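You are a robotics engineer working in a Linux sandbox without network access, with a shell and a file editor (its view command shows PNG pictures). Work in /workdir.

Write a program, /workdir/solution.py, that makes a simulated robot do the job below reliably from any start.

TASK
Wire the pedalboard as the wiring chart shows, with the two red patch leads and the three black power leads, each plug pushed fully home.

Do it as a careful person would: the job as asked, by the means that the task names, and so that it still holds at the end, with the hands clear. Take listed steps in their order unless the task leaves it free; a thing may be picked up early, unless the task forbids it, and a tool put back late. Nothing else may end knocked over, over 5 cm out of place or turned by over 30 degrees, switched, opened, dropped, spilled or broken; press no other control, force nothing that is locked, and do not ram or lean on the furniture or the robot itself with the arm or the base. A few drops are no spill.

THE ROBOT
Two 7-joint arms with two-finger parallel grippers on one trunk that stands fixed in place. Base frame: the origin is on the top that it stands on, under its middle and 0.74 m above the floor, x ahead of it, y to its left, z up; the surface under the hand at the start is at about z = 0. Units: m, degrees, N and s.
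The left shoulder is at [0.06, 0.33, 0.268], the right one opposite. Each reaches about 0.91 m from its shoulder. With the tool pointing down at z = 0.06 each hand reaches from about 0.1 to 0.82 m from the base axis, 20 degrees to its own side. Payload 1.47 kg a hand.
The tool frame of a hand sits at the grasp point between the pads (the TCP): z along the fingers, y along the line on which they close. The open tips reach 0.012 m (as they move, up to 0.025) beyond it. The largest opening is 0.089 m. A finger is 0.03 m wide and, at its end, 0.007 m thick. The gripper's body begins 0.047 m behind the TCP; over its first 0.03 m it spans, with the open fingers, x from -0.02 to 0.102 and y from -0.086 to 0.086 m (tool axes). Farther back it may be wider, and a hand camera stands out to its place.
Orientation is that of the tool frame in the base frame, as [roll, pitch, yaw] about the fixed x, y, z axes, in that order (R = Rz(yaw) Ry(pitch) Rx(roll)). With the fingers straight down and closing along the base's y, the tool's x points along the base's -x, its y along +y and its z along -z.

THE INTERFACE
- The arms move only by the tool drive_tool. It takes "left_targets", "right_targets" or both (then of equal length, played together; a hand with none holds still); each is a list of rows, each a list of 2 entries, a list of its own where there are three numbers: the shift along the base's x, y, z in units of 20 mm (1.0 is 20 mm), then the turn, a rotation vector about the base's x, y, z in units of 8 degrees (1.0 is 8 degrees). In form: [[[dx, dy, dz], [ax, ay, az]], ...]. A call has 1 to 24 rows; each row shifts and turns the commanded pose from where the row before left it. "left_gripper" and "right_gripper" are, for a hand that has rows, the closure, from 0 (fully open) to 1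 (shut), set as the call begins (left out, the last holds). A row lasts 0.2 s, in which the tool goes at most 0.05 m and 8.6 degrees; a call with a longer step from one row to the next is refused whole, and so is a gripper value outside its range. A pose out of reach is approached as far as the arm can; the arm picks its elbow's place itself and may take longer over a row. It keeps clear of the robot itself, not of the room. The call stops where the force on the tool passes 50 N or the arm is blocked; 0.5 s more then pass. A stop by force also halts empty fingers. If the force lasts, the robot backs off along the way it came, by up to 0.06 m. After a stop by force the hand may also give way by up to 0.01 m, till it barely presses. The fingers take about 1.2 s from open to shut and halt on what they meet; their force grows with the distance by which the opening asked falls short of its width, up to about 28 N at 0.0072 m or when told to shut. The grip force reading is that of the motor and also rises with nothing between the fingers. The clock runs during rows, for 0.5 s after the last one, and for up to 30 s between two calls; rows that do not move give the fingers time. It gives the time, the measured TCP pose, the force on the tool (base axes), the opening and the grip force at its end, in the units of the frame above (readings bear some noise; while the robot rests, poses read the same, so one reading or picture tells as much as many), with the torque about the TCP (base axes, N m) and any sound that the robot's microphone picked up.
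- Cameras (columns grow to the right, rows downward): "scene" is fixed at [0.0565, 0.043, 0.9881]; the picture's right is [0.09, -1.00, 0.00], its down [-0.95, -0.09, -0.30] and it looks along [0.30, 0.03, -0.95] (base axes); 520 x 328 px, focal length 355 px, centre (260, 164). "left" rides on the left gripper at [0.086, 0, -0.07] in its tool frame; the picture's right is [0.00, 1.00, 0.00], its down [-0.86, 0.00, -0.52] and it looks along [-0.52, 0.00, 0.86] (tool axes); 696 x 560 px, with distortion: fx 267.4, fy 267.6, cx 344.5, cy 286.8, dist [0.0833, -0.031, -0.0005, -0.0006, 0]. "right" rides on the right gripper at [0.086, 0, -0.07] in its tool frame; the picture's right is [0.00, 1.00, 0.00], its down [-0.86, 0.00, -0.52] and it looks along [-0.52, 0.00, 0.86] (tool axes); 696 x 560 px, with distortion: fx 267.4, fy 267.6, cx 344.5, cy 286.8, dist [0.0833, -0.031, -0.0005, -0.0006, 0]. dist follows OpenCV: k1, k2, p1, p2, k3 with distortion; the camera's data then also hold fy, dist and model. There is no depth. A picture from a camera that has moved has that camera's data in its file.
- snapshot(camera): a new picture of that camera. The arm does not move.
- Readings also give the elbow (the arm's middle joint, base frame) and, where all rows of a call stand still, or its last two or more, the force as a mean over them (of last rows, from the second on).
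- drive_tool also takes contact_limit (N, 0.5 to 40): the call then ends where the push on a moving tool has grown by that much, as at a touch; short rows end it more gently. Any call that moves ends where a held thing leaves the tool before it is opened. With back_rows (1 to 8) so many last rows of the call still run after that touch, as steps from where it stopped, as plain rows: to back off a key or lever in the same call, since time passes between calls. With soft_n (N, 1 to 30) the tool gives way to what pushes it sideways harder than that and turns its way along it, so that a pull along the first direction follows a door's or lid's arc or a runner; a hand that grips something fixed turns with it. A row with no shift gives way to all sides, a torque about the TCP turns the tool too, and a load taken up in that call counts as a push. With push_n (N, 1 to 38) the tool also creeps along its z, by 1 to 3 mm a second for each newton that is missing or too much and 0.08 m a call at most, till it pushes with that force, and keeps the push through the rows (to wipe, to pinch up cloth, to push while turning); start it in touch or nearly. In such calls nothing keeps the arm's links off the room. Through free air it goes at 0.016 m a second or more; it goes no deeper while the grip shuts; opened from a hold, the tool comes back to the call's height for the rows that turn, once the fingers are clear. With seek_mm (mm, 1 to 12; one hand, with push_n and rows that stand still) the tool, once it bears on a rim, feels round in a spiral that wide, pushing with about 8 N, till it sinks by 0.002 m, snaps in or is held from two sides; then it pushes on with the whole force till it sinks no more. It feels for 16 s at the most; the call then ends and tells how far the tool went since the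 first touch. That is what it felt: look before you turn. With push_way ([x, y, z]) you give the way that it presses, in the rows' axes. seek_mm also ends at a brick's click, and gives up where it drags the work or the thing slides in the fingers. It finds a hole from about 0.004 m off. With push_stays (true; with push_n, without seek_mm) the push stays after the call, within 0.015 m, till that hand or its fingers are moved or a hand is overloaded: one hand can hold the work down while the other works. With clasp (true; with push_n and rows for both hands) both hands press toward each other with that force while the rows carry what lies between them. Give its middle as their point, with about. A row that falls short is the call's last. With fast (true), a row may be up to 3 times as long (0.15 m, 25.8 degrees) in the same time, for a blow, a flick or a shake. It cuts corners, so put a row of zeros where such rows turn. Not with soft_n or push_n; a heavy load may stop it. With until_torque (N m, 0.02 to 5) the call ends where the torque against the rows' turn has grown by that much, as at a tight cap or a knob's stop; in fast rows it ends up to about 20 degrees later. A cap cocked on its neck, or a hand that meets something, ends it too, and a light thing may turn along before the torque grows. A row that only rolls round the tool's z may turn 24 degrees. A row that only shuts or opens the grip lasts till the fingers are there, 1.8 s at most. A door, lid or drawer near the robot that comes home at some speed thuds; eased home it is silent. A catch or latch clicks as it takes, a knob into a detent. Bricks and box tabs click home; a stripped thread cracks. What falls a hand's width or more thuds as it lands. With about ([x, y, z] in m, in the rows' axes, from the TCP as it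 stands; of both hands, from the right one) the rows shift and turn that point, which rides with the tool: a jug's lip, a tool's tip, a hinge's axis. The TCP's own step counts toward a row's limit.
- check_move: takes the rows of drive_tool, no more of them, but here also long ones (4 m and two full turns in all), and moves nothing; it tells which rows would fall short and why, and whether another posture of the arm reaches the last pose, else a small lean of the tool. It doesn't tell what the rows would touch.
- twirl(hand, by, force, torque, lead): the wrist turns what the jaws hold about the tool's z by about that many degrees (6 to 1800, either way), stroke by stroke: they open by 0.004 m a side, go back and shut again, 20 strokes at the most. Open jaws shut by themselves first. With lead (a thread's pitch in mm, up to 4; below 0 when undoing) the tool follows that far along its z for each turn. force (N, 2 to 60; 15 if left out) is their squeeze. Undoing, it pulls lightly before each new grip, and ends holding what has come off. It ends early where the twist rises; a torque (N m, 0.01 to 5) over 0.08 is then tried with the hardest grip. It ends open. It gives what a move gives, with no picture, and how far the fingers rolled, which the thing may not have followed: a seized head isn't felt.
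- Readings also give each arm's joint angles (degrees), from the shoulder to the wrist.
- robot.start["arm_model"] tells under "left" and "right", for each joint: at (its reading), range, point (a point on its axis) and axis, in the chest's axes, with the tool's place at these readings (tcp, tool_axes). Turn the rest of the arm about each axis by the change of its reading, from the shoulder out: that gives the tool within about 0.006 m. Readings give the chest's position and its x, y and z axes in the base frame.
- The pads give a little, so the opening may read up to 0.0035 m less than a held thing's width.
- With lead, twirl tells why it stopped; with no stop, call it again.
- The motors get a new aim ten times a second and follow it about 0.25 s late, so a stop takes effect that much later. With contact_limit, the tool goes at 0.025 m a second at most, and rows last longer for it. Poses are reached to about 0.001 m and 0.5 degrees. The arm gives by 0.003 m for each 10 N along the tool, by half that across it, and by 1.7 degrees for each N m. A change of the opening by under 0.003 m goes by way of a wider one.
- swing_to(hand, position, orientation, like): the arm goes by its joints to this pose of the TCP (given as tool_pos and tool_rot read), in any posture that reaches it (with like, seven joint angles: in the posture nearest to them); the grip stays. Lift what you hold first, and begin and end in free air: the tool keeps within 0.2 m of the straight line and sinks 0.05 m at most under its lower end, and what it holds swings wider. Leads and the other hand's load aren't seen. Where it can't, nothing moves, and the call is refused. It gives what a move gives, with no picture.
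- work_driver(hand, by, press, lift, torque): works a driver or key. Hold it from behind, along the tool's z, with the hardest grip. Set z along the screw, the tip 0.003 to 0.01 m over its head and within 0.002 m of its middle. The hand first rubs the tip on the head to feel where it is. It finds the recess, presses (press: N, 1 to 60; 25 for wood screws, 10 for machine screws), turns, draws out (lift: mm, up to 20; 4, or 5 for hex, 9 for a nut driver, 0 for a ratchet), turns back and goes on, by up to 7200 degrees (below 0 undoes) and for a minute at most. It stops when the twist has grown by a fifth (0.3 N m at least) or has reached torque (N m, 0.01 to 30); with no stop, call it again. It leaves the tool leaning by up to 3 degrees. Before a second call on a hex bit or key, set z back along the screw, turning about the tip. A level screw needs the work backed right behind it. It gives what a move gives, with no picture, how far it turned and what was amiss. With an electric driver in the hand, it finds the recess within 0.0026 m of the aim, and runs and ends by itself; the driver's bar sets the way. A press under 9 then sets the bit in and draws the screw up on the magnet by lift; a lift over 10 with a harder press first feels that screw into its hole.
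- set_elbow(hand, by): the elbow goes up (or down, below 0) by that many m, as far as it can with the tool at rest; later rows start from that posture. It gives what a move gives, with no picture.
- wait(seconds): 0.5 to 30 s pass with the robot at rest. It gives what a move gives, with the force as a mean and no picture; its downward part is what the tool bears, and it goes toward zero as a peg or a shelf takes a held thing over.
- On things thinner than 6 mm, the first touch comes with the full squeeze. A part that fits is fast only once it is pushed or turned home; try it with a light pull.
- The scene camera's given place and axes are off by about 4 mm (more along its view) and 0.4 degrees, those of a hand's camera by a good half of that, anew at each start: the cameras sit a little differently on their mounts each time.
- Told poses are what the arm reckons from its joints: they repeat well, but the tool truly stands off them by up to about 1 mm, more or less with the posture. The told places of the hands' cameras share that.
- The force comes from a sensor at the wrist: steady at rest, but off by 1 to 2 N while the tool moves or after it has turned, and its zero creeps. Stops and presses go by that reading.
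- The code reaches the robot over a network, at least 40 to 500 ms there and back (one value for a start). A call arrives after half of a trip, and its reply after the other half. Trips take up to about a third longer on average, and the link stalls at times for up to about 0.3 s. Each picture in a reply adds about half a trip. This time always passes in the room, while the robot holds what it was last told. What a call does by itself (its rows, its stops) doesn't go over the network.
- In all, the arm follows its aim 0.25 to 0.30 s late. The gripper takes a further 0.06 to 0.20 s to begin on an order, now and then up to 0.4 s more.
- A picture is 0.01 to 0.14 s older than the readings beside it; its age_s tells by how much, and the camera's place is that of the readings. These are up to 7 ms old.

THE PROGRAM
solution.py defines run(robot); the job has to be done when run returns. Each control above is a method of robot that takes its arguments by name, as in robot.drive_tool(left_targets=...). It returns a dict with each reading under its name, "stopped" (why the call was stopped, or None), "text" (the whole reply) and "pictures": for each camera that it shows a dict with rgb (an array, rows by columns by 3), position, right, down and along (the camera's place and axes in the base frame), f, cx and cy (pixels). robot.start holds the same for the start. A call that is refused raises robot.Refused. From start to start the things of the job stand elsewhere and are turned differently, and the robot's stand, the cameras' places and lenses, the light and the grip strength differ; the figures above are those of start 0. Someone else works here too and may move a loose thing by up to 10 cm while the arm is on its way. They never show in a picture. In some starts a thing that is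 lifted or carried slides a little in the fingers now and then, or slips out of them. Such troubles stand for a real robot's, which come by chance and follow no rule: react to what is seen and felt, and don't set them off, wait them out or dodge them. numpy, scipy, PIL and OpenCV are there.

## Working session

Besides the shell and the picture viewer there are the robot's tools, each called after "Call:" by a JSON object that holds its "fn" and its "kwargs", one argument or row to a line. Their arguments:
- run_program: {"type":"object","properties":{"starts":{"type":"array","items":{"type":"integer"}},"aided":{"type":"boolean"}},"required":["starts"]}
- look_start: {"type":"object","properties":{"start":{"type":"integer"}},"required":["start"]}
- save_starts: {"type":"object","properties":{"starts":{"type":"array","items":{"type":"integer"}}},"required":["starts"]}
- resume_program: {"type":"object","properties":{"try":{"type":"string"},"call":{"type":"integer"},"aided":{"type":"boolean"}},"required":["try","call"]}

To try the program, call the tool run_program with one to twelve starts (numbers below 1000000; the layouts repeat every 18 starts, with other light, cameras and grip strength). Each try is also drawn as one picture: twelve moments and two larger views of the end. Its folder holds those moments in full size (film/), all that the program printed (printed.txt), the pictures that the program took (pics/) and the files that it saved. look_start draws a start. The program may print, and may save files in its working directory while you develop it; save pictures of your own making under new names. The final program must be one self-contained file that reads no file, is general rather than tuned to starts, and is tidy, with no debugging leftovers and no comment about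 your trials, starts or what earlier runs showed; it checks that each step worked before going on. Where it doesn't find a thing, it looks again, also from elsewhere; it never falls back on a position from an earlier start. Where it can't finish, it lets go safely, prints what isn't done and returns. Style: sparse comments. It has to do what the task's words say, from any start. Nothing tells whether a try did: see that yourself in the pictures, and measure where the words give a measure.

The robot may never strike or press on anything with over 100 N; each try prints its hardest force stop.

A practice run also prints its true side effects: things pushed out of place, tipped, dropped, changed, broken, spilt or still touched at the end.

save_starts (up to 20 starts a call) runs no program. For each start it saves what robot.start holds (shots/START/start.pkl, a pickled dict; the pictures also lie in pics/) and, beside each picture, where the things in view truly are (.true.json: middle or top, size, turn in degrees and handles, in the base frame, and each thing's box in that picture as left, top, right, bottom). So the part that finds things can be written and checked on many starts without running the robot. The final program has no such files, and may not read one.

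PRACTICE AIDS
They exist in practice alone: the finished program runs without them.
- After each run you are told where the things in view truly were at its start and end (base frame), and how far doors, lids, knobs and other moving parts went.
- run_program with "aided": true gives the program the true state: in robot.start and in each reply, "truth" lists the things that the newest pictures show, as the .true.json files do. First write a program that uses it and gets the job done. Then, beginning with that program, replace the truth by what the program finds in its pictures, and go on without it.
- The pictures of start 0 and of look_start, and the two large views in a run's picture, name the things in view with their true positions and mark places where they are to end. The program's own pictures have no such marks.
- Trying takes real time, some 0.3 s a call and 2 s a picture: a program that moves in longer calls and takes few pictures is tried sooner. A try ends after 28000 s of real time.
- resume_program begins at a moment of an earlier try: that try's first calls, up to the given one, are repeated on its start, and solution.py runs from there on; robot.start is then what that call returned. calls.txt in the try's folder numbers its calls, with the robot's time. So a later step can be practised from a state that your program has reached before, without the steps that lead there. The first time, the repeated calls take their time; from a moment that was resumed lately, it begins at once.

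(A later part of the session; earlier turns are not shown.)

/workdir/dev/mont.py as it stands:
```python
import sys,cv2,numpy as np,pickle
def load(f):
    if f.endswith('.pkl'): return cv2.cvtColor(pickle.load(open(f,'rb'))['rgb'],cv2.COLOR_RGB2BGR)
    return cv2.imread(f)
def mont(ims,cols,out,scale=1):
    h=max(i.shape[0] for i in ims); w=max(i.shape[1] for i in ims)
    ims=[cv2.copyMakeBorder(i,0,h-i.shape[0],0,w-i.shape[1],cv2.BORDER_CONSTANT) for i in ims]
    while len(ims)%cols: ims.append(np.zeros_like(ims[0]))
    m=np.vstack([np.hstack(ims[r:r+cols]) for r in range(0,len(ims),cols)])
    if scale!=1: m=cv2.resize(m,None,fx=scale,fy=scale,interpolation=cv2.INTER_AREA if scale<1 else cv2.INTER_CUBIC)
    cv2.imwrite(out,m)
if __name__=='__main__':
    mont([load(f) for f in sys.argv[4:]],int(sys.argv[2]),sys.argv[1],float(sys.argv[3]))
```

```bash
cd /workdir && cat src/30_chart.py src/40_leads.py
```

```text
CHART_SIZE = (840, 560)


def flatten_chart(view):
    """The chart's sheet seen square on, or None."""
    matrix = np.array([[view.focal[0], 0, view.centre[0]], [0, view.focal[1], view.centre[1]], [0, 0, 1]])
    rgb = cv2.undistort(view.rgb, matrix, view.dist) + 1
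    smooth = cv2.GaussianBlur(rgb, (0, 0), 1.0)
    paper = np.percentile(smooth[:380, :, 2], 92)
    colour = np.median(smooth[:380][smooth[:380, :, 2] >= paper], axis=0)
    bright = (smooth[..., 2] > 0.55 * colour[2]) & (smooth[..., 2] / smooth[..., 0] > 0.85 * colour[2] / colour[0])
    bright[440:] = False
    bright = cv2.morphologyEx(bright.astype(np.uint8), cv2.MORPH_OPEN, np.ones((2, 2), np.uint8))
    outlines, _ = cv2.findContours(bright, cv2.RETR_EXTERNAL, cv2.CHAIN_APPROX_NONE)
    if not outlines:
        return None
    outline = max(outlines, key=cv2.contourArea)[:, 0].astype(np.float32)
    if cv2.contourArea(outline) < 20000:
        return None
    corners = np.array([outline[np.argmax(outline @ way)] for way in ((1, 1), (-1, 1), (-1, -1), (1, -1))])
    sides = []
    for a, b in zip(corners, np.roll(corners, -1, axis=0)):
        way = (b - a) / np.linalg.norm(b - a)
        share = (outline - a) @ way / np.linalg.norm(b - a)
        near = (abs((outline - a) @ [-way[1], way[0]]) < 10) & (abs(share - 0.5) < 0.44)
        if near.sum() < 30:
            return None
        dx, dy, x, y = cv2.fitLine(outline[near], cv2.DIST_L1, 0, 0.01, 0.01).ravel()
        sides.append(np.cross([x, y, 1], [x + dx, y + dy, 1]))
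    meets = np.array([np.cross(sides[k - 1], sides[k]) for k in range(4)])
    width, height = CHART_SIZE
    warp = cv2.getPerspectiveTransform((meets[:, :2] / meets[:, 2:]).astype(np.float32),
                                       np.float32([(0, 0), (width, 0), (width, height), (0, height)]))
    return cv2.warpPerspective(rgb, warp, CHART_SIZE, flags=cv2.INTER_CUBIC)


def read_chart(view):
    """The chart's links as (kind, jack, jack), or None if it can't be read in this view."""
    sheet = flatten_chart(view)
    if sheet is None:
        return None
    paper = cv2.blur(cv2.dilate(cv2.GaussianBlur(sheet, (0, 0), 2), np.ones((31, 31))), (31, 31))
    shade = sheet / np.maximum(paper, 1)
    ink = shade[..., 1] < 0.62
    top, bottom = 272, 500
    drops = []
    for jack in range(12):
        column = round(119 + 202.3 * (jack // 3) + 60.5 * (jack % 3 - 1))
        strip = ink[top:bottom, column - 7:column + 8].any(axis=1)
        length = int(np.argmin(np.r_[strip, False]))
        if length > 12:
            patch = np.s_[top:top + length, column - 7:column + 8]
            red, green, _ = np.median(shade[patch][ink[patch]], axis=0)
            drops.append((jack, column, top + length - 4, PATCH if red > 1.5 * green else POWER))
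    links = []
    for (a, left, level, kind), (b, right, other_level, other_kind) in itertools.combinations(drops, 2):
        if kind is other_kind and abs(level - other_level) < 9:
            if ink[level - 8:level + 8, left:right].any(axis=0).mean() > 0.6:
                links.append((kind, a, b))
    used = [jack for _, *jacks in links for jack in jacks]
    fitting = all((kind is POWER) == (jack % 3 == 1 or jack // 3 == 2) for kind, *jacks in links for jack in jacks)
    complete = sorted(kind.name for kind, _, _ in links) == ["black"] * 3 + ["red"] * 2
    return links if complete and fitting and len(set(used)) == len(drops) == 10 else None


@dataclass
class Plug:
    """front is the middle of the body's front face; the pin points along yaw."""
    kind: Kind
    front: np.ndarray
    yaw: float
    score: float = 0.0
    jack: int = None

    def at(self, ahead):
        return self.front + heading(self.yaw) * ahead

    @property
    def middle(self):
        return self.at(-self.kind.body / 2)

    @property
    def tail(self):
        return self.at(-self.kind.body - self.kind.relief)


def plug_scores(view, kind, fronts, yaws):
    """How much the picture looks like a level plug at each of these places."""
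    axis = np.stack([np.cos(yaws), np.sin(yaws), 0 * yaws], -1)
    sight = fronts - view.place
    across = np.cross(axis, sight)
    across /= np.linalg.norm(across, axis=-1, keepdims=True)
    slant = abs((sight * axis).sum(-1)) / np.linalg.norm(np.cross(axis, sight), axis=-1)
    r, length, pin = kind.radius, kind.body, kind.pin
    bulge = slant[:, None, None] * r

    def look(aheads, sides, outward=0):
        ahead = np.array(aheads)[None, :, None] + outward * bulge
        points = fronts[:, None, None] + ahead[..., None] * axis[:, None, None]
        points = points + np.array(sides)[None, None, :, None] * across[:, None, None]
        uv = view.project(points)
        values = sample(view.layers, uv)
        hidden = sample(view.free, uv) < 0.5
        values[hidden] = 0.4
        return values[..., kind.layer], values[..., 1 - kind.layer], values[..., 2]

    stations = np.linspace(-length + 0.0015, -0.0015, 8)
    own, other, _ = look(stations, [-r + 0.0014, 0, r - 0.0014])
    filled = np.minimum(own + 0.6 * other, 1)
    body = 0.5 * filled.mean(axis=1).min(axis=1) + 0.25 * filled.min(axis=2).mean(axis=1) + 0.25 * own.mean(axis=(1, 2))
    flanks = look(stations, [-r - 0.0018, r + 0.0018])[0].mean(axis=1)
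    shoulders = look([0.002, 0.004], [-r + 0.0004, r - 0.0004], 0.5)[0].mean(axis=1)
    neck = look([-length - 0.003, -length - 0.006, -length - 0.009], [-r - 0.0003, r + 0.0003], -0.5)[0].mean(axis=1)
    own, other, _ = look(-length - np.array([0.002, 0.005, 0.008, 0.012, 0.016, 0.02, 0.024]), [-0.0015, 0, 0.0015])
    tail = np.minimum(own + 0.6 * other, 1).max(axis=2).mean(axis=1)
    own, _, anything = look(np.linspace(0.003, pin - 0.003, 4), [0])
    metal = (anything - own * (kind is PATCH)).mean(axis=(1, 2))
    beyond = look(np.array([0.014, 0.018, 0.022]), [-r * 0.7, 0, r * 0.7])[0].max(axis=2).mean(axis=1)
    clutter = sum(weight * (0.7 * pair.min(axis=1) + 0.3 * pair.max(axis=1))
                  for weight, pair in ((0.6, flanks), (0.35, shoulders), (0.25, neck)))
    return body * (0.45 + 0.4 * tail + 0.15 * metal) - clutter - 0.3 * beyond


def refine_plug(view, plug):
    """Climbs to the best fit nearby."""
    steps = np.array(list(itertools.product((0, -1, 1), repeat=3)), float)
    middle, yaw, half = plug.middle, plug.yaw, plug.kind.body / 2
    for size in (0.002, 0.002, 0.001, 0.001, 0.0005, 0.0005, 0.00025):
        yaws = yaw + steps[:, 2] * size * 35
        middles = middle + size * (steps[:, :1] * heading(yaw) + 0.6 * steps[:, 1:2] * beside(yaw))
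        scores = plug_scores(view, plug.kind, middles + half * np.stack([np.cos(yaws), np.sin(yaws), 0 * yaws], -1), yaws)
        best = np.argmax(scores)
        middle, yaw = middles[best], yaws[best]
    return Plug(plug.kind, middle + half * heading(yaw), wrap(yaw), float(scores[best]))


def behind_board(view, board, points):
    """True where the line of sight to a point passes through a box, or the point lies under the board."""
    local, eye = board.local(points), board.local(view.place)
    hidden = (abs(local[..., 1]) < PLATE_HALF - 0.003) & (local[..., 0] > PLATE_FRONT + 0.002) & (local[..., 0] < PLATE_BACK)
    for height in (BOX_FOOT, 0.042, BOX_TOP):
        share = (height - local[..., 2]) / (eye[2] - local[..., 2])
        x, y = (local[..., k] + share * (eye[k] - local[..., k]) for k in (0, 1))
        hidden |= (share > 0) & (abs(y) < 0.222) & (x > -0.001) & (x < BOX_DEPTH + 0.002)
    return hidden


def find_plugs(view, board, kind, centre, half_size, floor=0.25):
    """The plugs that lie on the table in a rectangle, in the board's axes about a centre, the best first."""
    step = 0.0015
    grid = np.meshgrid(*(np.arange(-half, half, step) for half in half_size), indexing="ij")
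    points = np.array([*centre[:2], kind.radius]) + np.stack([*grid, 0 * grid[0]], -1) @ board.axes()
    colour = view.at(view.layers, points)[..., kind.layer] * view.sees(points) * ~behind_board(view, board, points)
    thick = cv2.GaussianBlur(colour, (0, 0), 0.55 * kind.radius / step)
    wide = cv2.GaussianBlur(colour, (0, 0), 2.5 * kind.radius / step)
    thick[(thick < 0.6) | (wide > 0.72)] = 0
    seeds = []
    while len(seeds) < 150 and thick.max() > 0:
        row, column = np.unravel_index(np.argmax(thick), thick.shape)
        seeds.append(points[row, column])
        cv2.circle(thick, (int(column), int(row)), 3, 0, -1)
    if not seeds:
        return []
    turns = np.linspace(-np.pi, np.pi, 36, endpoint=False)
    yaws = np.tile(turns, len(seeds))
    fronts = np.repeat(seeds, len(turns), axis=0) + kind.body / 2 * np.stack([np.cos(yaws), np.sin(yaws), 0 * yaws], -1)
    scores = plug_scores(view, kind, fronts, yaws)
    tried, found = [], []
    for k in np.argsort(-scores)[:300]:
        rough = Plug(kind, fronts[k], yaws[k])
        if scores[k] < floor - 0.3 or len(tried) >= 30:
            break
        if all(np.linalg.norm(rough.middle - p.middle) > 0.012 or abs(wrap(rough.yaw - p.yaw)) > 0.4 for p in tried):
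            tried.append(rough)
            found.append(refine_plug(view, rough))
    plugs = []
    for plug in sorted(found, key=lambda p: -p.score):
        if plug.score > floor and not any(overlap(plug, other) for other in plugs):
            plugs.append(plug)
    return plugs


def overlap(a, b):
    """Whether two fits claim the same body."""
    spots = np.linspace(0.15, 0.85, 8)
    first, second = (np.array([p.at(-p.kind.body * s) for s in spots]) for p in (a, b))
    return (np.linalg.norm(first[:, None] - second, axis=-1).min(axis=1) < 0.0065).mean() > 0.3


def standing_out(view, board, jack, kind):
    """How far a plug's body stands off this jack, or None if there is no plug in it."""
    aheads = -np.arange(0.0, 0.08, 0.001)
    sides = np.array([-1, 0, 1]) * (kind.radius - 0.0016)
    best = (0.3, None)
    for drift in np.linspace(-0.003, 0.003, 7):
        points = board.jack(jack) + aheads[:, None, None] * heading(board.yaw) + (sides[:, None] + drift) * beside(board.yaw)
        layers = view.at(view.layers, points)
        body = np.minimum(layers[..., kind.layer] + 0.5 * layers[..., 1 - kind.layer], 1).min(axis=1)
        for out in range(-3, round(kind.pin * 1000) + 3):
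            end = out + round(kind.body * 1000)
            best = max(best, (body[end - 16:end].mean() - 0.7 * body[end:end + 7].mean(), out / 1000), key=lambda b: b[0])
    return best[1]
```

```bash
cd /workdir && cat src/45_trace.py src/50_arms.py src/55_grasp.py
```

```text
TRACE_STEP = 0.004


@dataclass
class Lead:
    """path runs from the first end's tail to the second's; an end that wasn't found is None."""
    kind: Kind
    ends: list
    path: np.ndarray
    cost: float

    def reversed(self):
        return Lead(self.kind, self.ends[::-1], self.path[::-1], self.cost)

    def shift_from(self, other):
        """From 0 to 2: how many of its ends lie elsewhere than another lead's."""
        def apart(a, b):
            return 0.5 if a is None or b is None else min(np.linalg.norm(a.middle - b.middle) / 0.04, 1)
        return min(sum(map(apart, self.ends, ends)) for ends in (other.ends, other.ends[::-1]))


class Tracer:
    """Follows the cables of one colour over the table."""
    CELL = 0.001

    def __init__(self, views, board, kind):
        self.views, self.board, self.kind = views, board, kind
        self.corner = np.array([-0.42, -0.5])
        grid = np.meshgrid(np.arange(0, 0.62, self.CELL), np.arange(0, 1.0, self.CELL))
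        points = board.world(np.stack([grid[0] + self.corner[0], grid[1] + self.corner[1], 0 * grid[0] + kind.cable_radius], -1))
        self.cost = np.full(points.shape[:2], 0.5, np.float32)
        for view in reversed(views):
            layers = view.at(view.layers, points)
            own = cv2.GaussianBlur(layers[..., kind.layer], (0, 0), 0.9)
            broad = cv2.morphologyEx(own, cv2.MORPH_OPEN, cv2.getStructuringElement(cv2.MORPH_ELLIPSE, (17, 17)))
            cover = cv2.dilate(layers[..., 1 - kind.layer], np.ones((3, 3)))
            seen = view.sees(points) & ~behind_board(view, board, points)
            crests = own[seen & (own - broad > 0.25) & (own > 0.93 * cv2.dilate(own, np.ones((3, 3))))]
            strong = np.clip(np.percentile(crests, 40), 0.5, 0.85) if len(crests) else 0.85
            cost = np.minimum(1 - np.minimum((own - 0.6 * broad) / strong, 1), 1 - 0.6 * cover)
            self.cost[seen] = cost[seen]

    def _start(self, plug):
        view = self.views[0]
        tail, back = self.board.local(view.on_plane([plug.tail, plug.tail - 0.01 * heading(plug.yaw)], self.kind.cable_radius))[:, :2]
        return tail, np.arctan2(*(back - tail)[::-1])

    def _grow(self, plug):
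        """Beam search for smooth paths along the colour; one (places, headings, costs, parents) for each step."""
        place, way = self._start(plug)
        sideways, turned = (grid.ravel() for grid in np.meshgrid(np.linspace(-0.003, 0.003, 7), np.linspace(-0.3, 0.3, 5)))
        places = place + sideways[:, None] * beside(way)[:2]
        steps = [(places, way + turned, (sideways / 0.003) ** 2 * 0.3 + turned ** 2 * 4, None)]
        turns = np.array([-0.36, -0.22, -0.12, -0.05, 0, 0.05, 0.12, 0.22, 0.36])
        for _ in range(round(1.12 * self.kind.cable / TRACE_STEP)):
            places, ways, costs, _ = steps[-1]
            parents = np.repeat(np.arange(len(ways)), len(turns))
            turn = np.tile(turns, len(ways))
            ways = ways[parents] + turn
            ahead = TRACE_STEP * np.stack([np.cos(ways), np.sin(ways)], -1)
            places = places[parents] + ahead
            miss = sample(self.cost, (np.stack([places, places - ahead / 2]) - self.corner) / self.CELL, 0.7).mean(axis=0)
            costs = costs[parents] + miss + 9 * turn ** 2
            order = np.argsort(costs)
            cells = np.c_[places / 0.0016, wrap(ways) / 0.1][order].round() @ [1e6, 1e3, 1]
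            keep = order[np.sort(np.unique(cells, return_index=True)[1])[:900]]
            steps.append((places[keep], ways[keep], costs[keep], parents[keep]))
        return steps

    def _path(self, steps, count, index):
        path = []
        for places, _, _, parents in steps[count::-1]:
            path.append([*places[index], self.kind.cable_radius])
            index = index if parents is None else parents[index]
        return self.board.world(path[::-1])

    def leads_from(self, plug, others):
        """The best lead from a plug to each of the others, and last the best one with an open end."""
        steps = self._grow(plug)
        full = self.kind.cable / TRACE_STEP
        leads = []
        for other in others:
            place, way = self._start(other)
            best = (np.inf, 0, 0)
            for count in range(round(0.75 * full), len(steps)):
                places, ways, costs, _ = steps[count]
                total = costs + 1.5 * np.linalg.norm(places - place, axis=1) / TRACE_STEP + 3 * abs(wrap(ways - way - np.pi))
                best = min(best, (total.min() + ((count / full - 1) / 0.04) ** 2, count, int(np.argmin(total))))
            leads.append(Lead(self.kind, [plug, other], self._path(steps, *best[1:]), best[0]))
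        return leads + [Lead(self.kind, [plug, None], self._path(steps, round(full), 0), steps[round(full)][2][0])]


def pair_up(tracer, plugs, count, earlier):
    """The likeliest leads, as many as count, between these plugs. Plugs that sit in jacks are all used."""
    singles, pairs = [], {}
    for a, plug in enumerate(plugs):
        others = [b for b in range(len(plugs)) if b != a]
        *joined, single = tracer.leads_from(plug, [plugs[b] for b in others])
        singles.append(single)
        for b, lead in zip(others, joined):
            key = (min(a, b), max(a, b))
            if key not in pairs or lead.cost < pairs[key].cost:
                pairs[key] = lead

    def price(lead):
        doubt = sum(35 if plug is None else 40 * (1 - plug.score) for plug in lead.ends)
        return lead.cost + doubt + 8 * min((lead.shift_from(old) for old in earlier), default=0)

    single_prices = [price(lead) for lead in singles]
    pair_prices = {key: price(lead) for key, lead in pairs.items()}

    def best(left, wanted):
        if not left or not wanted:
            return 130 * wanted + 1000 * sum(plugs[k].jack is not None for k in left), []
        a, rest = left[0], left[1:]
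        cost, leads = best(rest, wanted)
        choices = [(cost + 1000 * (plugs[a].jack is not None), leads)]
        cost, leads = best(rest, wanted - 1)
        choices.append((cost + single_prices[a], [singles[a]] + leads))
        for b in rest:
            if plugs[a].jack is None or plugs[b].jack is None:
                cost, leads = best([k for k in rest if k != b], wanted - 1)
                choices.append((cost + pair_prices[a, b], [pairs[a, b]] + leads))
        return min(choices, key=lambda choice: choice[0])

    return best(list(range(len(plugs))), count)[1]


@dataclass
class Pose:
    """A TCP pose. With no pitch or roll the fingers point down and the camera looks towards yaw."""
    place: np.ndarray
    yaw: float
    pitch: float = 0.0
    roll: float = 0.0

    def rotation(self):
        return Rotation.from_euler("ZYX", [self.yaw, -self.pitch, self.roll]) * Rotation.from_euler("y", np.pi)

    def numbers(self):
        return np.r_[self.place, self.yaw, self.pitch, self.roll]

    def shifted(self, shift):
        return Pose(self.place + shift, self.yaw, self.pitch, self.roll)

    def point(self, in_tool):
        return self.place + self.rotation().apply(in_tool)

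    @staticmethod
    def of(numbers):
        return Pose(np.array(numbers[:3]), *numbers[3:])

    @staticmethod
    def putting(in_tool, place, yaw, pitch=0.0, roll=0.0):
        """The pose that brings a point of the tool to a place."""
        pose = Pose(np.zeros(3), yaw, pitch, roll)
        return pose.shifted(place - pose.point(in_tool))


class Arms:
    """Moves the hands through waypoints and keeps track of what they were told."""
    FULL_GAP = 0.0888

    def __init__(self, robot):
        self.robot = robot
        self.reading = robot.start
        self.sounds = ""
        self.aim = {hand: self._measured(hand, 0.0) for hand in HANDS}
        self.camera_shift = {hand: np.zeros(3) for hand in HANDS}
        self.finger_fits = {hand: np.zeros(len(SHIFTS)) for hand in HANDS}

    def _measured(self, hand, near):
        turned = Rotation.from_euler("xyz", self.reading[f"{hand}_tool_rot"], degrees=True)
        yaw, pitch, roll = (turned * Rotation.from_euler("y", -np.pi)).as_euler("ZYX")
        return Pose(np.array(self.reading[f"{hand}_tool_pos"], float), near + wrap(yaw - near), -pitch, roll)

    def pose(self, hand):
        return self._measured(hand, self.aim[hand].yaw)

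    def force(self, hand):
        return np.array(self.reading[f"{hand}_wrist_force"], float)

    def gap(self, hand):
        return self.reading[f"{hand}_finger_gap"]

    def _course(self, hand, waypoints, step, turn=0.13):
        course = [self.aim[hand]]
        for goal in waypoints:
            start = course[-1]
            change = goal.numbers() - start.numbers()
            count = max(1, int(np.ceil(max(np.linalg.norm(change[:3]) / step, np.linalg.norm(change[3:]) / turn))))
            course += [Pose.of(start.numbers() + change * (k + 1) / count) for k in range(count)]
        return course

    @staticmethod
    def _rows(course):
        return [[((b.place - a.place) / 0.02).tolist(),
                 ((b.rotation() * a.rotation().inv()).as_rotvec(degrees=True) / 8).tolist()]
                for a, b in zip(course, course[1:])]

    def can_follow(self, hand, *waypoints):
        rows = self._rows(self._course(hand, waypoints, 0.3, 0.8))
        try:
            return "fall short" not in self.robot.check_move(**{f"{hand}_targets": rows[:24]})["text"]
        except self.robot.Refused:
            return False

    def go(self, paths, gaps=None, step=0.04, rest=0, loaded=False, **options):
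        """Plays waypoints for one or both hands. Returns False if they were stopped or fell short."""
        courses = {hand: self._course(hand, path, step) for hand, path in paths.items()}
        length = max(map(len, courses.values())) + rest
        courses = {hand: course + course[-1:] * (length - len(course)) for hand, course in courses.items()}
        grips = {f"{hand}_gripper": float(np.clip(1 - gap / self.FULL_GAP, 0, 1)) for hand, gap in (gaps or {}).items()}
        for first in range(0, length - 1, 24):
            parts = {hand: course[first:first + 25] for hand, course in courses.items()}
            rows = {f"{hand}_targets": self._rows(part) for hand, part in parts.items()}
            self.reading = self.robot.drive_tool(**rows, **grips, **options)
            self.sounds += " ".join(line for line in self.reading["text"].splitlines() if line.startswith("heard"))
            for hand, part in parts.items():
                self.aim[hand] = part[-1]
                measured = self.pose(hand)
                if self.reading["stopped"] or "soft_n" in options or "push_n" in options:
                    self.aim[hand] = measured
                elif not loaded:
                    error = measured.numbers() - part[-1].numbers()
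                    self.aim[hand] = Pose.of(part[-1].numbers() + error * (0.3 if abs(error[:3]).max() < 0.002 else 1))
            if self.reading["stopped"]:
                return False
        return loaded or all(np.linalg.norm((self.pose(hand).numbers() - course[-1].numbers()) / [1, 1, 1, 8, 8, 8]) < 0.006
                             for hand, course in courses.items())

    def move(self, hand, *waypoints, gap=None, **options):
        return self.go({hand: waypoints}, None if gap is None else {hand: gap}, **options)

    def grip(self, hand, gap):
        return self.move(hand, self.aim[hand], gap=gap, loaded=True)

    def look(self, hand, empty=True):
        """Takes a picture. The outline of empty fingers in it tells how the camera sits on its mount."""
        picture = self.robot.snapshot(camera=hand)["pictures"][hand]
        if empty and 0.015 < self.gap(hand) < 0.035:
            fit = View(picture, self.gap(hand)).finger_fit(self.gap(hand))
            self.finger_fits[hand] += fit * max(fit.max() - 0.2, 0)
            if self.finger_fits[hand].max() > 0:
                self.camera_shift[hand][:2] = SHIFTS[np.argmax(self.finger_fits[hand]), :2]
        return View(picture, self.gap(hand), self.camera_shift[hand])


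AGAINST_BOARD = 10


@dataclass
class Grip:
    """back is how far the TCP stands behind the plug's front or, on a cable, behind its tail."""
    pose: Pose
    opening: float
    back: float
    risk: float


def hits_board(board, seated, pose, opening):
    """Whether the hand, coming down to this pose, would touch the board or a plug in it."""
    profile = [(0, 0), (0.007, 0), (0.007, 0.019), (0.013, 0.022), (0.013, 0.035), (0.024, 0.048), (0.034, 0.061), (0.045, 0.075)]
    hull = [(x, side * (opening / 2 + out), finger_reach(opening) - up)
            for x in (-0.015, 0, 0.015) for side in (-1, 1) for out, up in profile]
    hull += [(x, y, -0.047) for x in np.linspace(-0.02, 0.102, 6) for y in (-0.045, 0, 0.045)]
    x, y, z = board.local(pose.point(np.array(hull))).T
    blocks = [(PLATE_FRONT, PLATE_BACK, 0, PLATE_HALF, BOX_FOOT), (0, BOX_DEPTH, 0, 0.223, BOX_TOP), (0.012, BOX_DEPTH, 0, 0.21, KNOB_TOP)]
    blocks += [(-0.046, 0, JACK_ALONG[jack], 0.006, JACK_Z + 0.007) for jack in seated]
    margin = 0.003
    return any(((x > near - margin) & (x < far + margin) & (abs(y - middle) < half + margin) & (z < top + margin)).any()
               for near, far, middle, half, top in blocks)


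def clutter(view, place, yaw, radius, opening):
    """What lies under or between the fingers beside a round thing; a cable across one finger counts about 2."""
    sight = place * [1, 1, 0] - view.place
    inner = radius * np.hypot(1, (sight @ beside(yaw)) / sight[2]) + 0.0022
    across = np.arange(inner, opening / 2 + 0.0085, 0.001)
    across = np.r_[-across, across][:, None]
    along = np.arange(-0.016, 0.0165, 0.001)[:, None, None]
    points = place * [1, 1, 0] + radius * UP + along * heading(yaw) + across * beside(yaw)
    return float((ramp(view.at(view.layers, points)[..., 2], 0.45, 0.8) * view.sees(points)).sum()) / 18


def plug_grip(view, board, seated, plug):
    """The least hindered grip on a plug that lies on the table."""
    grips = []
    for back, slack in itertools.product((0.019, 0.024, 0.029), (0.011, 0.005)):
        pose = Pose(plug.at(-back) * [1, 1, 0] + GRIP_Z * UP, plug.yaw)
        opening = 2 * plug.kind.radius + slack
        risk = min(clutter(view, pose.place, plug.yaw, plug.kind.radius, opening), 5)
        risk += AGAINST_BOARD * hits_board(board, seated, pose, opening)
        grips.append(Grip(pose, opening, back, risk + 25 * (back - 0.019) + 0.1 * (slack < 0.01)))
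    return min(grips, key=lambda grip: grip.risk)


def cable_grip(view, board, seated, lead, tried):
    """The least hindered grip on a lead's cable, near its first end."""
    grips = []
    for k in range(6, min(len(lead.path) - 8, 60)):
        way = lead.path[k - 3] - lead.path[k + 3]
        pose = Pose(lead.path[k] * [1, 1, 0] + GRIP_Z * UP, np.arctan2(way[1], way[0]))
        stretch = lead.path[k - 3:k + 4]
        shown = (view.at(view.layers, stretch)[:, lead.kind.layer] * view.sees(stretch) * ~behind_board(view, board, stretch)).mean()
        risk = clutter(view, pose.place, pose.yaw, 0.0035, 0.016) + AGAINST_BOARD * hits_board(board, seated, pose, 0.02) + 4 * max(0.6 - shown, 0)
        risk += sum(np.linalg.norm((pose.place - place)[:2]) < 0.015 for place in tried)
        grips.append(Grip(pose, 0.016, k * TRACE_STEP, risk + 7 * k * TRACE_STEP))
    return min(grips, key=lambda grip: grip.risk)


def free_place(view, board, lead, start, ahead):
    """Where to take a hand, which holds a lead so far behind its first plug's middle, so that the plug will lie clear."""
    anchor = lead.ends[1]
    length = lead.kind.cable - ahead + lead.kind.body / 2
    stiff = ramp(ahead, 0.13, 0.05)
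    old = start.place + ahead * heading(start.yaw)
    patch = np.array([(x, y) for x in np.linspace(-0.03, 0.03, 31) for y in np.linspace(-0.028, 0.028, 29)])
    places = []
    for way, distance, turn in itertools.product(np.arange(0, 6.28, 0.393), (0.05, 0.08, 0.11, 0.15, 0.2), (0, -0.6, 0.6)):
        pose = Pose(start.place + distance * heading(way), start.yaw + turn)
        trail = stiff * heading(pose.yaw) + (1 - stiff) * (old - pose.place) / np.linalg.norm(old - pose.place)
        yaw = np.arctan2(trail[1], trail[0])
        middle = (pose.place + ahead * heading(yaw)) * [1, 1, 0]
        points = middle + patch[:, :1] * heading(yaw) + patch[:, 1:] * beside(yaw)
        cost = 25 * view.at(view.layers, points, 0.3)[:, 2].mean() + 5 * distance + 0.3 * abs(turn)
        cost += 3 * (1 - stiff) * max(heading(way) @ heading(start.yaw), 0) + 2 * (np.linalg.norm(middle - old * [1, 1, 0]) < 0.04)
        for point, clear in ((middle, 0.09), (pose.place, 0.075)):
            x, y, _ = board.local(point)
            cost += 100 * (max(x + clear, 0) + max(-x - 0.28, 0) + max(abs(y) - 0.27, 0) + max(0.16 - np.hypot(*point[:2]), 0))
        if anchor is not None:
            stretch = np.linalg.norm((pose.place - anchor.tail)[:2]) - length
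            cost += 10 * max(stretch, 0) if anchor.jack is None else 300 * max(stretch + 0.05, 0)
        places.append((cost, pose))
    return min(places, key=lambda place: place[0])[1]
```

```bash
cd /workdir && cat src/60_job.py dev/wrap.py dev/lib.py dev/brief.py dev/build.sh
```

```text
class Setback(Exception):
    """A step didn't work; the job goes on from a new look."""


class Job:
    LOOK_GAP = 0.022
    PARK = {"left": Pose(np.array([0.25, 0.38, 0.33]), 0.0), "right": Pose(np.array([0.25, -0.38, 0.33]), 0.0)}

    def __init__(self, robot):
        self.arms = Arms(robot)
        self.hand = "right"
        self.board = None
        self.links = []
        self.seated = {}
        self.leads = []
        self.views = []
        self.failed_at = []

    # Moving

    def move(self, *waypoints, **options):
        if not self.arms.move(self.hand, *waypoints, **options):
            raise Setback(f"the {self.hand} hand didn't get there: {self.arms.reading['stopped']}")

    def way_to(self, hand, goal):
        """Waypoints that stay above everything on the table."""
        start = self.arms.aim[hand]
        return [pose.shifted(UP * (TRAVEL_Z - pose.place[2])) for pose in (start, goal) if pose.place[2] < TRAVEL_Z - 0.003] + [goal]

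    def park(self):
        self.arms.move(self.hand, *self.way_to(self.hand, self.PARK[self.hand]), gap=self.LOOK_GAP)

    def use(self, hand):
        if hand != self.hand:
            self.park()
            self.hand = hand

    def look_from(self, place, yaw, pitch):
        pose = Pose.putting(CAMERA_AT, np.array(place), yaw, np.radians(pitch))
        self.arms.move(self.hand, *self.way_to(self.hand, pose), gap=self.LOOK_GAP)
        return self.arms.look(self.hand)

    def choose_hand(self, poses):
        """The hand that can go through these poses, and the whole turns to add to their yaws."""
        def effort(choice):
            hand, turns = choice
            side = 1 if hand == "left" else -1
            strain = max(max(-side * (pose.yaw + turns), side * (pose.yaw + turns) - 3.3, 0) for pose in poses)
            return strain - side * np.mean([pose.place[1] for pose in poses]) + 0.05 * (hand != self.hand)

        for hand, turns in sorted(itertools.product(HANDS, (0, -2 * np.pi, 2 * np.pi)), key=effort)[:3]:
            turned = [Pose(pose.place, pose.yaw + turns) for pose in poses]
            if self.arms.can_follow(hand, *self.way_to(hand, turned[0]), *turned[1:]):
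                return hand, turns
        return None, 0.0

    # Looking

    def find_board(self):
        views = []
        for place, pitch in (([0.30, 0, 0.46], -8), ([0.26, 0.12, 0.46], -14), ([0.26, -0.15, 0.46], -14), ([0.36, 0, 0.5], 0)):
            views.append(self.look_from(place, 0.0, pitch))
            board, match = fit_board(views, rough_board(views))
            if match > 0.64:
                self.board = board
                return
        raise Setback("the pedalboard wasn't found")

    def read_links(self):
        for place, pitch in (([-0.04, 0, 0.335], 46), ([-0.08, 0, 0.30], 48), ([0.0, 0, 0.36], 38), ([-0.05, 0.06, 0.34], 46),
                             ([-0.05, -0.06, 0.34], 46), ([-0.13, 0, 0.34], 46)):
            self.links = read_chart(self.look_from(self.board.world(place), self.board.yaw, pitch)) or []
            if self.links:
                return
        raise Setback("the wiring chart couldn't be read")

    def set_camera_depth(self):
        """The row of jacks has a known length, which tells how far the camera sits along its view."""
        for place in ([-0.17, 0, 0.21], [-0.2, 0.02, 0.23]):
            view = self.look_from(self.board.world(place), self.board.yaw, 15)
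            self.board = fit_board([view], self.board)[0]
            board, jacks, depth = fit_jacks(view, self.board, self.empty_jacks(), 0.012, 0.004)
            if len(jacks) >= 7:
                self.board = board
                self.arms.camera_shift[self.hand][2] += depth
                return

    def prepare(self):
        self.arms.go({hand: [self.PARK[hand]] for hand in HANDS}, dict.fromkeys(HANDS, self.LOOK_GAP))
        for hand in HANDS:
            self.arms.look(hand)
        self.find_board()
        self.read_links()
        for hand in ("right", "left"):
            self.use(hand)
            self.set_camera_depth()

    def empty_jacks(self):
        return [jack for jack in range(12) if jack not in self.seated]

    def open_links(self):
        return [(kind, a, b) for kind, a, b in self.links if a not in self.seated or b not in self.seated]

    def overview(self):
        """A view of the board and the table before it, with the board fitted to it."""
        for _ in range(3):
            view = self.look_from(self.board.world([-0.055, 0, 0.34]), self.board.yaw, -25)
            board, match = fit_board([view], self.board)
            if match < 0.64 or board.apart(self.board) > 0.012:
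                self.find_board()
                continue
            self.board = board
            return view
        raise Setback("the pedalboard isn't where it was")

    def find_leads(self):
        """The leads that aren't wired yet, from as many views as it takes to see both ends of each."""
        loose = {kind: [] for kind in KINDS}
        for extra in ([], [(-0.11, 0.2), (-0.11, -0.2)]):
            self.views += [self.look_from(self.board.world([*place, 0.32]), self.board.yaw, -25) for place in extra]
            leads = []
            for kind in KINDS:
                links = [jacks for of, *jacks in self.open_links() if of is kind]
                if not links:
                    continue
                for view in self.views[-len(extra):]:
                    loose[kind] += [plug for plug in find_plugs(view, self.board, kind, self.board.world([-0.14, 0, 0]), (0.28, 0.46), 0.35)
                                    if not self.is_seated(view, plug)]
                plugs = [self.plug_in(jack) for jacks in links for jack in jacks if jack in self.seated]
                for plug in sorted(loose[kind], key=lambda plug: -plug.score):
                    if len(plugs) < 2 * len(links) + 2 and not any(overlap(plug, other) for other in plugs if other.jack is None):
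                        plugs.append(plug)
                earlier = [lead for lead in self.leads if lead.kind is kind]
                leads += pair_up(Tracer(self.views, self.board, kind), plugs, len(links), earlier)
            if len(leads) == len(self.open_links()) and all(end is not None for lead in leads for end in lead.ends):
                break
        self.leads = leads
        for lead in leads:
            note("lead", lead.kind.name, round(lead.cost, 1), *[None if e is None else (e.jack, np.round(self.board.local(e.middle)[:2] * 1000).tolist(), round(np.degrees(e.yaw - self.board.yaw)), round(e.score, 2)) for e in lead.ends])

    def plug_in(self, jack):
        return Plug(self.seated[jack], self.board.jack(jack), self.board.yaw, 1.0, jack)

    def is_seated(self, view, plug):
        """Whether what looks like a plug on the table is one in a jack."""
        raised = view.on_plane(plug.middle, JACK_Z)
        return any(np.linalg.norm(raised - self.plug_in(jack).at(-0.02)) < 0.014 for jack in self.seated)

    # Planning

    def next_move(self):
        """The lead to work on, its end to take first, the jack for that end, and how hindered that end is."""
        halves = [lead for lead in self.leads if any(end is not None and end.jack is not None for end in lead.ends)]
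        moves = []
        for lead in (way for lead in halves or self.leads for way in (lead, lead.reversed())):
            plug, other = lead.ends
            if plug is None:
                moves.append((-10, lead, None, np.inf))
            if plug is None or other is None or plug.jack is not None:
                continue
            risk, later = (self.risk(end) for end in lead.ends)
            if risk >= AGAINST_BOARD:
                moves.append((-5, lead, None, risk))
            here, there = self.board.local([plug.tail, other.tail])
            for kind, *jacks in self.open_links():
                for jack, mate in (jacks, jacks[::-1]):
                    fits = mate == other.jack if other.jack is not None else not {jack, mate} & set(self.seated)
                    if kind is not lead.kind or not fits:
                        continue
                    tails = np.array([[-0.04, JACK_ALONG[j], 0] for j in (jack, mate)])
                    crossed = (here[1] - there[1]) * (tails[0, 1] - tails[1, 1]) < 0
                    drag = max(np.linalg.norm(tails[0] - there) - 0.9 * kind.cable, 0)
                    travel = np.linalg.norm(tails - [here, there], axis=1).sum()
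                    cost = 10 * -max(here[0], there[0]) + 2 * min(risk, 1.5) + 0.3 * min(later, 1.5) + 1.5 * crossed + 8 * drag + 2 * travel
                    moves.append((cost, lead, jack, risk))
        if not moves:
            raise Setback("no lead was found")
        return min(moves, key=lambda move: move[0])[1:]

    def risk(self, plug):
        if plug.jack is not None:
            return 0.0
        view = self.nearest_view(plug.middle)
        failures = sum(np.linalg.norm((plug.middle - place)[:2]) < 0.015 for place in self.failed_at)
        return plug_grip(view, self.board, self.seated, plug).risk + 1.5 * failures

    def nearest_view(self, place):
        return min(self.views, key=lambda view: np.linalg.norm(view.place - place) + (not view.sees(place)))

    # Handling

    def pick_up(self, plug, goal=None):
        """Grips a plug with a hand that can also take it to the goal. Returns the grip."""
        grip = plug_grip(self.nearest_view(plug.middle), self.board, self.seated, plug)
        poses = [grip.pose]
        if goal is not None:
            poses.append(Pose(goal.place, grip.pose.yaw + wrap(goal.yaw - grip.pose.yaw)))
        hand, turns = self.choose_hand(poses)
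        self.failed_at.append(plug.middle)
        if hand is None:
            raise Setback("a plug is out of reach")
        self.use(hand)
        yaw = grip.pose.yaw + turns
        self.move(*self.way_to(hand, Pose(grip.pose.place * [1, 1, 0] + TRAVEL_Z * UP, yaw)), gap=2 * plug.kind.radius + 0.016)
        view = self.arms.look(hand)
        near = [p for p in find_plugs(view, self.board, plug.kind, plug.middle, (0.03, 0.03)) + [refine_plug(view, plug)]
                if np.linalg.norm(p.middle - plug.middle) < 0.009 and abs(wrap(p.yaw - plug.yaw)) < 0.3 and p.score > 0.3]
        if not near:
            raise Setback("the plug has moved")
        seen = max(near, key=lambda p: p.score)
        grip = plug_grip(view, self.board, self.seated, seen)
        note("hover", np.round((seen.middle - plug.middle) * 1000, 1), round(np.degrees(wrap(seen.yaw - plug.yaw)), 1), round(seen.score, 2), grip.back, grip.opening, round(grip.risk, 2))
        if grip.risk > 1.0:
            raise Setback("the plug isn't clear")
        grip.pose.yaw = yaw + wrap(grip.pose.yaw - yaw)
        self.move(*self.way_to(hand, grip.pose.shifted(0.016 * UP)), gap=grip.opening)
        self.arms.move(hand, grip.pose, step=0.004, contact_limit=5)
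        if self.arms.pose(hand).place[2] > grip.pose.place[2] + 0.0015:
            raise Setback("a finger came down on something")
        self.arms.grip(hand, 0.0)
        self.check_hold(plug.kind)
        self.move(self.arms.aim[hand].shifted(UP * (TRAVEL_Z - GRIP_Z)), step=0.02)
        self.check_hold(plug.kind)
        return grip

    def check_hold(self, kind):
        if abs(self.arms.gap(self.hand) - 2 * kind.radius) > 0.0018:
            raise Setback("the plug isn't held")

    def home_pose(self, kind, jack, back):
        """The pose in which a plug, held as it was picked up, is fully home."""
        yaw = self.arms.aim[self.hand].yaw
        place = self.board.jack(jack) - back * heading(self.board.yaw) + (GRIP_Z - kind.radius) * UP
        return Pose(place, yaw + wrap(self.board.yaw - yaw))

    def sight_jack(self, kind, jack, side):
        """Carries the plug to beside the jack and fits the board there."""
        for offset in (0.045 * side, -0.045 * side, 0.07 * side):
            yaw = self.home_pose(kind, jack, 0).yaw
            self.move(Pose(self.board.world([-0.065, JACK_ALONG[jack] + offset, TRAVEL_Z]), yaw), step=0.03, loaded=True)
            self.check_hold(kind)
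            view = self.arms.look(self.hand, empty=False)
            board, jacks, _ = fit_jacks(view, self.board, self.empty_jacks())
            note("jacks", jack, jacks, np.round(self.board.local(board.jack(jack)) * 1000 - np.array([0, JACK_ALONG[jack], JACK_Z]) * 1000, 1), round(np.degrees(board.yaw - self.board.yaw), 2))
            if jack in jacks and len(jacks) >= min(2, len(self.empty_jacks()) - 2):
                self.board = board
                return
        raise Setback(f"the jack {JACK_NAMES[jack]} wasn't seen")

    def push_home(self, kind, home):
        """Pushes in short steps, giving way sideways. Returns whether the plug snapped in."""
        arms, hand, way = self.arms, self.hand, heading(home.yaw)
        zero = arms.force(hand)
        arms.sounds = ""
        for _ in range(30):
            load = arms.force(hand) - zero
            push = -load @ way
            sideways = load + push * way
            depth = (arms.pose(hand).place - home.place) @ way
            note("push", np.round((arms.pose(hand).place - home.place) @ self.board.axes().T * 1000, 1), np.round(load @ self.board.axes().T, 1))
            if "snap" in arms.sounds or push > 24 or depth > 0.008 or (push > 11 and depth < -0.014):
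                break
            advance = 0.002 if push > 3 or abs(depth + kind.pin) < 0.004 or depth > -0.005 else 0.004
            give = sideways * 0.00018 * (np.linalg.norm(sideways) > 1.5)
            arms.move(hand, arms.aim[hand].shifted(advance * way + give), loaded=True)
        snapped = "snap" in arms.sounds
        load = arms.force(hand) - zero
        push = max(-load @ way, 0)
        arms.move(hand, arms.aim[hand].shifted((load + push * way) * 0.00015 - push * 0.0004 * way), loaded=True)
        return snapped

    def let_go(self, opening):
        self.arms.grip(self.hand, opening)
        self.arms.move(self.hand, self.arms.aim[self.hand].shifted(0.03 * UP), step=0.015)

    def plug(self, lead, jack):
        plug, other = lead.ends
        grip = self.pick_up(plug, Pose(self.board.jack(jack) - 0.02 * heading(self.board.yaw) + 0.02 * UP, self.board.yaw))
        side = 1 if self.board.local(other.middle)[1] > JACK_ALONG[jack] else -1
        self.sight_jack(plug.kind, jack, side)
        home = self.home_pose(plug.kind, jack, grip.back)
        ready = home.shifted(-(plug.kind.pin + 0.006) * heading(home.yaw))
        for aside, up in ((0, 0), (0, 0.003), (0, -0.003)):
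            start = ready.shifted(aside * beside(home.yaw) + up * UP)
            self.move(start.shifted(0.025 * UP - 0.006 * heading(home.yaw)), start, step=0.015, rest=1, loaded=True)
            self.check_hold(plug.kind)
            if self.push_home(plug.kind, home):
                self.seated[jack] = plug.kind
                self.let_go(2 * plug.kind.radius + 0.01)
                return
            self.move(start, step=0.004, loaded=True)
        raise Setback(f"the plug didn't go into {JACK_NAMES[jack]}")

    def draw_out(self, lead):
        """Takes a lead by its cable and lays its first end down in a clear place."""
        view = self.nearest_view(lead.path[20])
        grip = cable_grip(view, self.board, self.seated, lead, self.failed_at)
        goal = free_place(view, self.board, lead, grip.pose, grip.back + lead.kind.relief + lead.kind.body / 2)
        note("draw out", grip, goal)
        self.failed_at.append(grip.pose.place)
        hand, turns = self.choose_hand([grip.pose, goal])
        if hand is None or grip.risk > 8:
            raise Setback("a cable is out of reach")
        self.use(hand)
        start, goal = (Pose(pose.place, pose.yaw + turns) for pose in (grip.pose, goal))
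        self.move(*self.way_to(hand, start.shifted(0.014 * UP)), gap=grip.opening)
        self.arms.move(hand, start.shifted(-0.004 * UP), step=0.002, contact_limit=4)
        self.arms.grip(hand, 0.0)
        if self.arms.gap(hand) < 0.001:
            raise Setback("the cable isn't held")
        lift = (0.03 + 0.3 * grip.back) * UP
        self.arms.move(hand, start.shifted(lift), goal.shifted(lift), goal.shifted(0.003 * UP), step=0.02, loaded=True)
        self.let_go(0.016)

    def recover(self):
        """Sets down whatever is held, and lifts the hand clear."""
        here = self.arms.aim[self.hand]
        if self.arms.gap(self.hand) > 0.001 and self.arms.reading[f"{self.hand}_grip_force"] > 10 and here.place[2] > 0.035:
            x, y, _ = self.board.local(here.place)
            down = Pose(self.board.world([min(x, -0.12), y, here.place[2]]), here.yaw)
            self.arms.move(self.hand, down, down.shifted((0.04 - here.place[2]) * UP), step=0.02, loaded=True)
            self.arms.move(self.hand, down.shifted((GRIP_Z + 0.001 - here.place[2]) * UP), step=0.004, contact_limit=4)
        self.let_go(max(self.arms.gap(self.hand) + 0.004, 0.02))

    def wire(self):
        self.prepare()
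        for _ in range(30):
            self.views = [self.overview()]
            note("standing", {j: standing_out(self.views[0], self.board, j, k) for j, k in self.seated.items()})
            if not self.open_links():
                return
            try:
                self.find_leads()
                lead, jack, risk = self.next_move()
                note("MOVE", lead.kind.name, jack, round(risk, 2), None if lead.ends[0] is None else np.round(self.board.local(lead.ends[0].middle)[:2] * 1000))
                if risk > 2.0:
                    self.draw_out(lead)
                else:
                    self.plug(lead, jack)
            except Setback as setback:
                print("Trying again:", setback)
                note("SETBACK", setback)
                self.recover()


def run(robot):
    job = Job(robot)
    try:
        job.wire()
    except (Setback, robot.Refused) as trouble:
        print("Stopped:", trouble)
        job.recover()
    job.park()
    for kind, a, b in job.open_links():
        print(f"Not done: the {kind.name} lead from {JACK_NAMES[a]} to {JACK_NAMES[b]}")


# ---- development logging ----
import pickle as _pk, time as _tm, sys as _sys, traceback as _tb
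_lf=open('log.txt','w',buffering=1)
def note(*a): print(*a,file=_lf)
def _r3(x): return [round(float(v),1) for v in x]
class _Log:
    def __init__(s,robot):
        s._r=robot; s.start=robot.start; s.Refused=robot.Refused; s.n=0; s.last=robot.start; s.truth=robot.start.get('truth')
    def snapshot(s,camera):
        r=s._r.snapshot(camera=camera); s.n+=1
        p=dict(r['pictures'][camera]); p['png']=cv2.imencode('.png',p.pop('rgb'))[1]
        p['state']={k:v for k,v in s.last.items() if k not in('pictures','text','arm_model','truth')}
        p['truth']=s.truth=r.get('truth'); p['hand']=camera
        f=_sys._getframe(1); p['shift']=getattr(f.f_locals.get('self'),'camera_shift',{}).get(camera)
        f=f.f_back; p['where']=f.f_code.co_name
        job=f.f_locals.get('self'); b=getattr(job,'board',None)
        p['board']=None if b is None else (b.origin,b.yaw); p['seated']={j:k.name for j,k in getattr(job,'seated',{}).items()}
        _pk.dump(p,open('p%03d_%s.pkl'%(s.n,p['where'].strip('_')),'wb'))
        note('   [%d] snapshot %s %s'%(s.n,camera,p['where']))
        return r
    def check_move(s,**k):
        r=s._r.check_move(**k); s.n+=1; note('   [%d] check'%s.n,list(k),repr(r.get('text'))[:400]); return r
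    def __getattr__(s,name):
        def call(**k):
            r=getattr(s._r,name)(**k); s.n+=1; s.last=r
            hs=[h for h in('left','right') if h+'_targets' in k or k.get('hand')==h]
            ex=[l for l in r['text'].split('\n') if not l.startswith(('left_','right_','chest','time','left joints','right joints'))]
            f=_sys._getframe(1)
            while f.f_code.co_name in('go','move','grip'): f=f.f_back
            note('   [%d] %.0fs %s'%(s.n,r['time_s'],f.f_code.co_name),*['%s %s %s F%s g%.1f'%(h[0],_r3(np.array(r[h+'_tool_pos'])*1000),r[h+'_tool_rot'],r[h+'_wrist_force'],r[h+'_finger_gap']*1000) for h in hs],' | '.join(ex)[:300])
            return r
        return call
_run=run
def run(robot):
    t=_tm.time(); c=_tm.process_time()
    try: _run(_Log(robot))
    except Exception:
        note(_tb.format_exc()); raise
    finally: note('real',round(_tm.time()-t),'cpu',round(_tm.process_time()-c))
import glob,json,pickle,sys,time,os
import numpy as np, cv2
sys.path.insert(0,'/workdir/dev')
from mont import mont
for f in sorted(glob.glob('/workdir/src/*.py')): exec(compile(open(f).read(),f,'exec'),globals())
def L(f): return pickle.load(open(f,'rb'))
def bgr(a): return np.ascontiguousarray(np.clip(a,0,255).astype(np.uint8)[...,::-1])
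def poly(im,uv,c,closed=False,w=1): cv2.polylines(im,[np.round(np.asarray(uv)*16).astype(np.int32).reshape(-1,1,2)],closed,c,w,cv2.LINE_AA,4)
def draw_board(im,v,B):
    for b in range(4):
        m=box_middle(b); poly(im,v.project(B.world([(0,m-.049,.064),(0,m+.049,.064),(.11,m+.049,.064),(.11,m-.049,.064)])),(0,255,0),True)
def LP(f):
    p=L(f)
    if 'png' in p: p['rgb']=cv2.imdecode(p['png'],1)
    return p
def LV(f,shift=np.zeros(3)):
    p=LP(f); v=View(p,p['state'][p['hand']+'_finger_gap'],shift); v.p=p; return v
def draw_plug(im,v,p,c=(0,255,0)):
    s=beside(p.yaw)*p.kind.radius
    poly(im,v.project(np.array([p.front+s,p.at(-p.kind.body)+s,p.at(-p.kind.body)-s,p.front-s,p.at(p.kind.pin)])),c,True)
    u=v.project(p.middle); cv2.putText(im,'%.2f'%p.score,(int(u[0])-12,int(u[1])-9),0,0.35,c)
def true_plugs(T,kind):
    nm='patch plug' if kind is PATCH else 'power plug'
    return [np.array(t['centre']) for t in T if t['name']==nm]
def centre_of(p): return p.at((p.kind.pin-p.kind.body-p.kind.relief)/2)
import sys,re
# condensed log: python dev/brief.py run [from] [to]
L=open(sys.argv[1]+'/log.txt').read().splitlines()
a=int(sys.argv[2]) if len(sys.argv)>2 else 0; b=int(sys.argv[3]) if len(sys.argv)>3 else 10**9
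n=0; push=[]
for l in L:
    m=re.match(r'\s+\[(\d+)\]',l)
    if m: n=int(m.group(1))
    if not a<=n<=b: continue
    if l.startswith('push '):
        v=[float(x) for x in re.findall(r'-?\d+\.?\d*',l)]; push.append(v); continue
    if 'push_home' in l:
        if 'heard' in l or 'stopped' in l: push.append(l[l.index(' g')+1:].split(' ',1)[1])
        continue
    if push:
        print('  push',' '.join(p if isinstance(p,str) else '%.0f:%.0f'%(p[0],-p[3]) for p in push),'| end',[p for p in push if not isinstance(p,str)][-1][1:3],'side max',max(max(abs(p[4]),abs(p[5])) for p in push if not isinstance(p,str))); push=[]
    if m:
        if 'heard' in l or 'stopped' in l or 'short' in l: print(l.strip()[:230])
    elif l.startswith('lead'):
        if '-l' in sys.argv: print(l)
    else: print('%d'%n,l[:200])
cd /workdir && cat src/*.py dev/wrap.py > solution.py && python -m py_compile solution.py && rm -rf __pycache__
```

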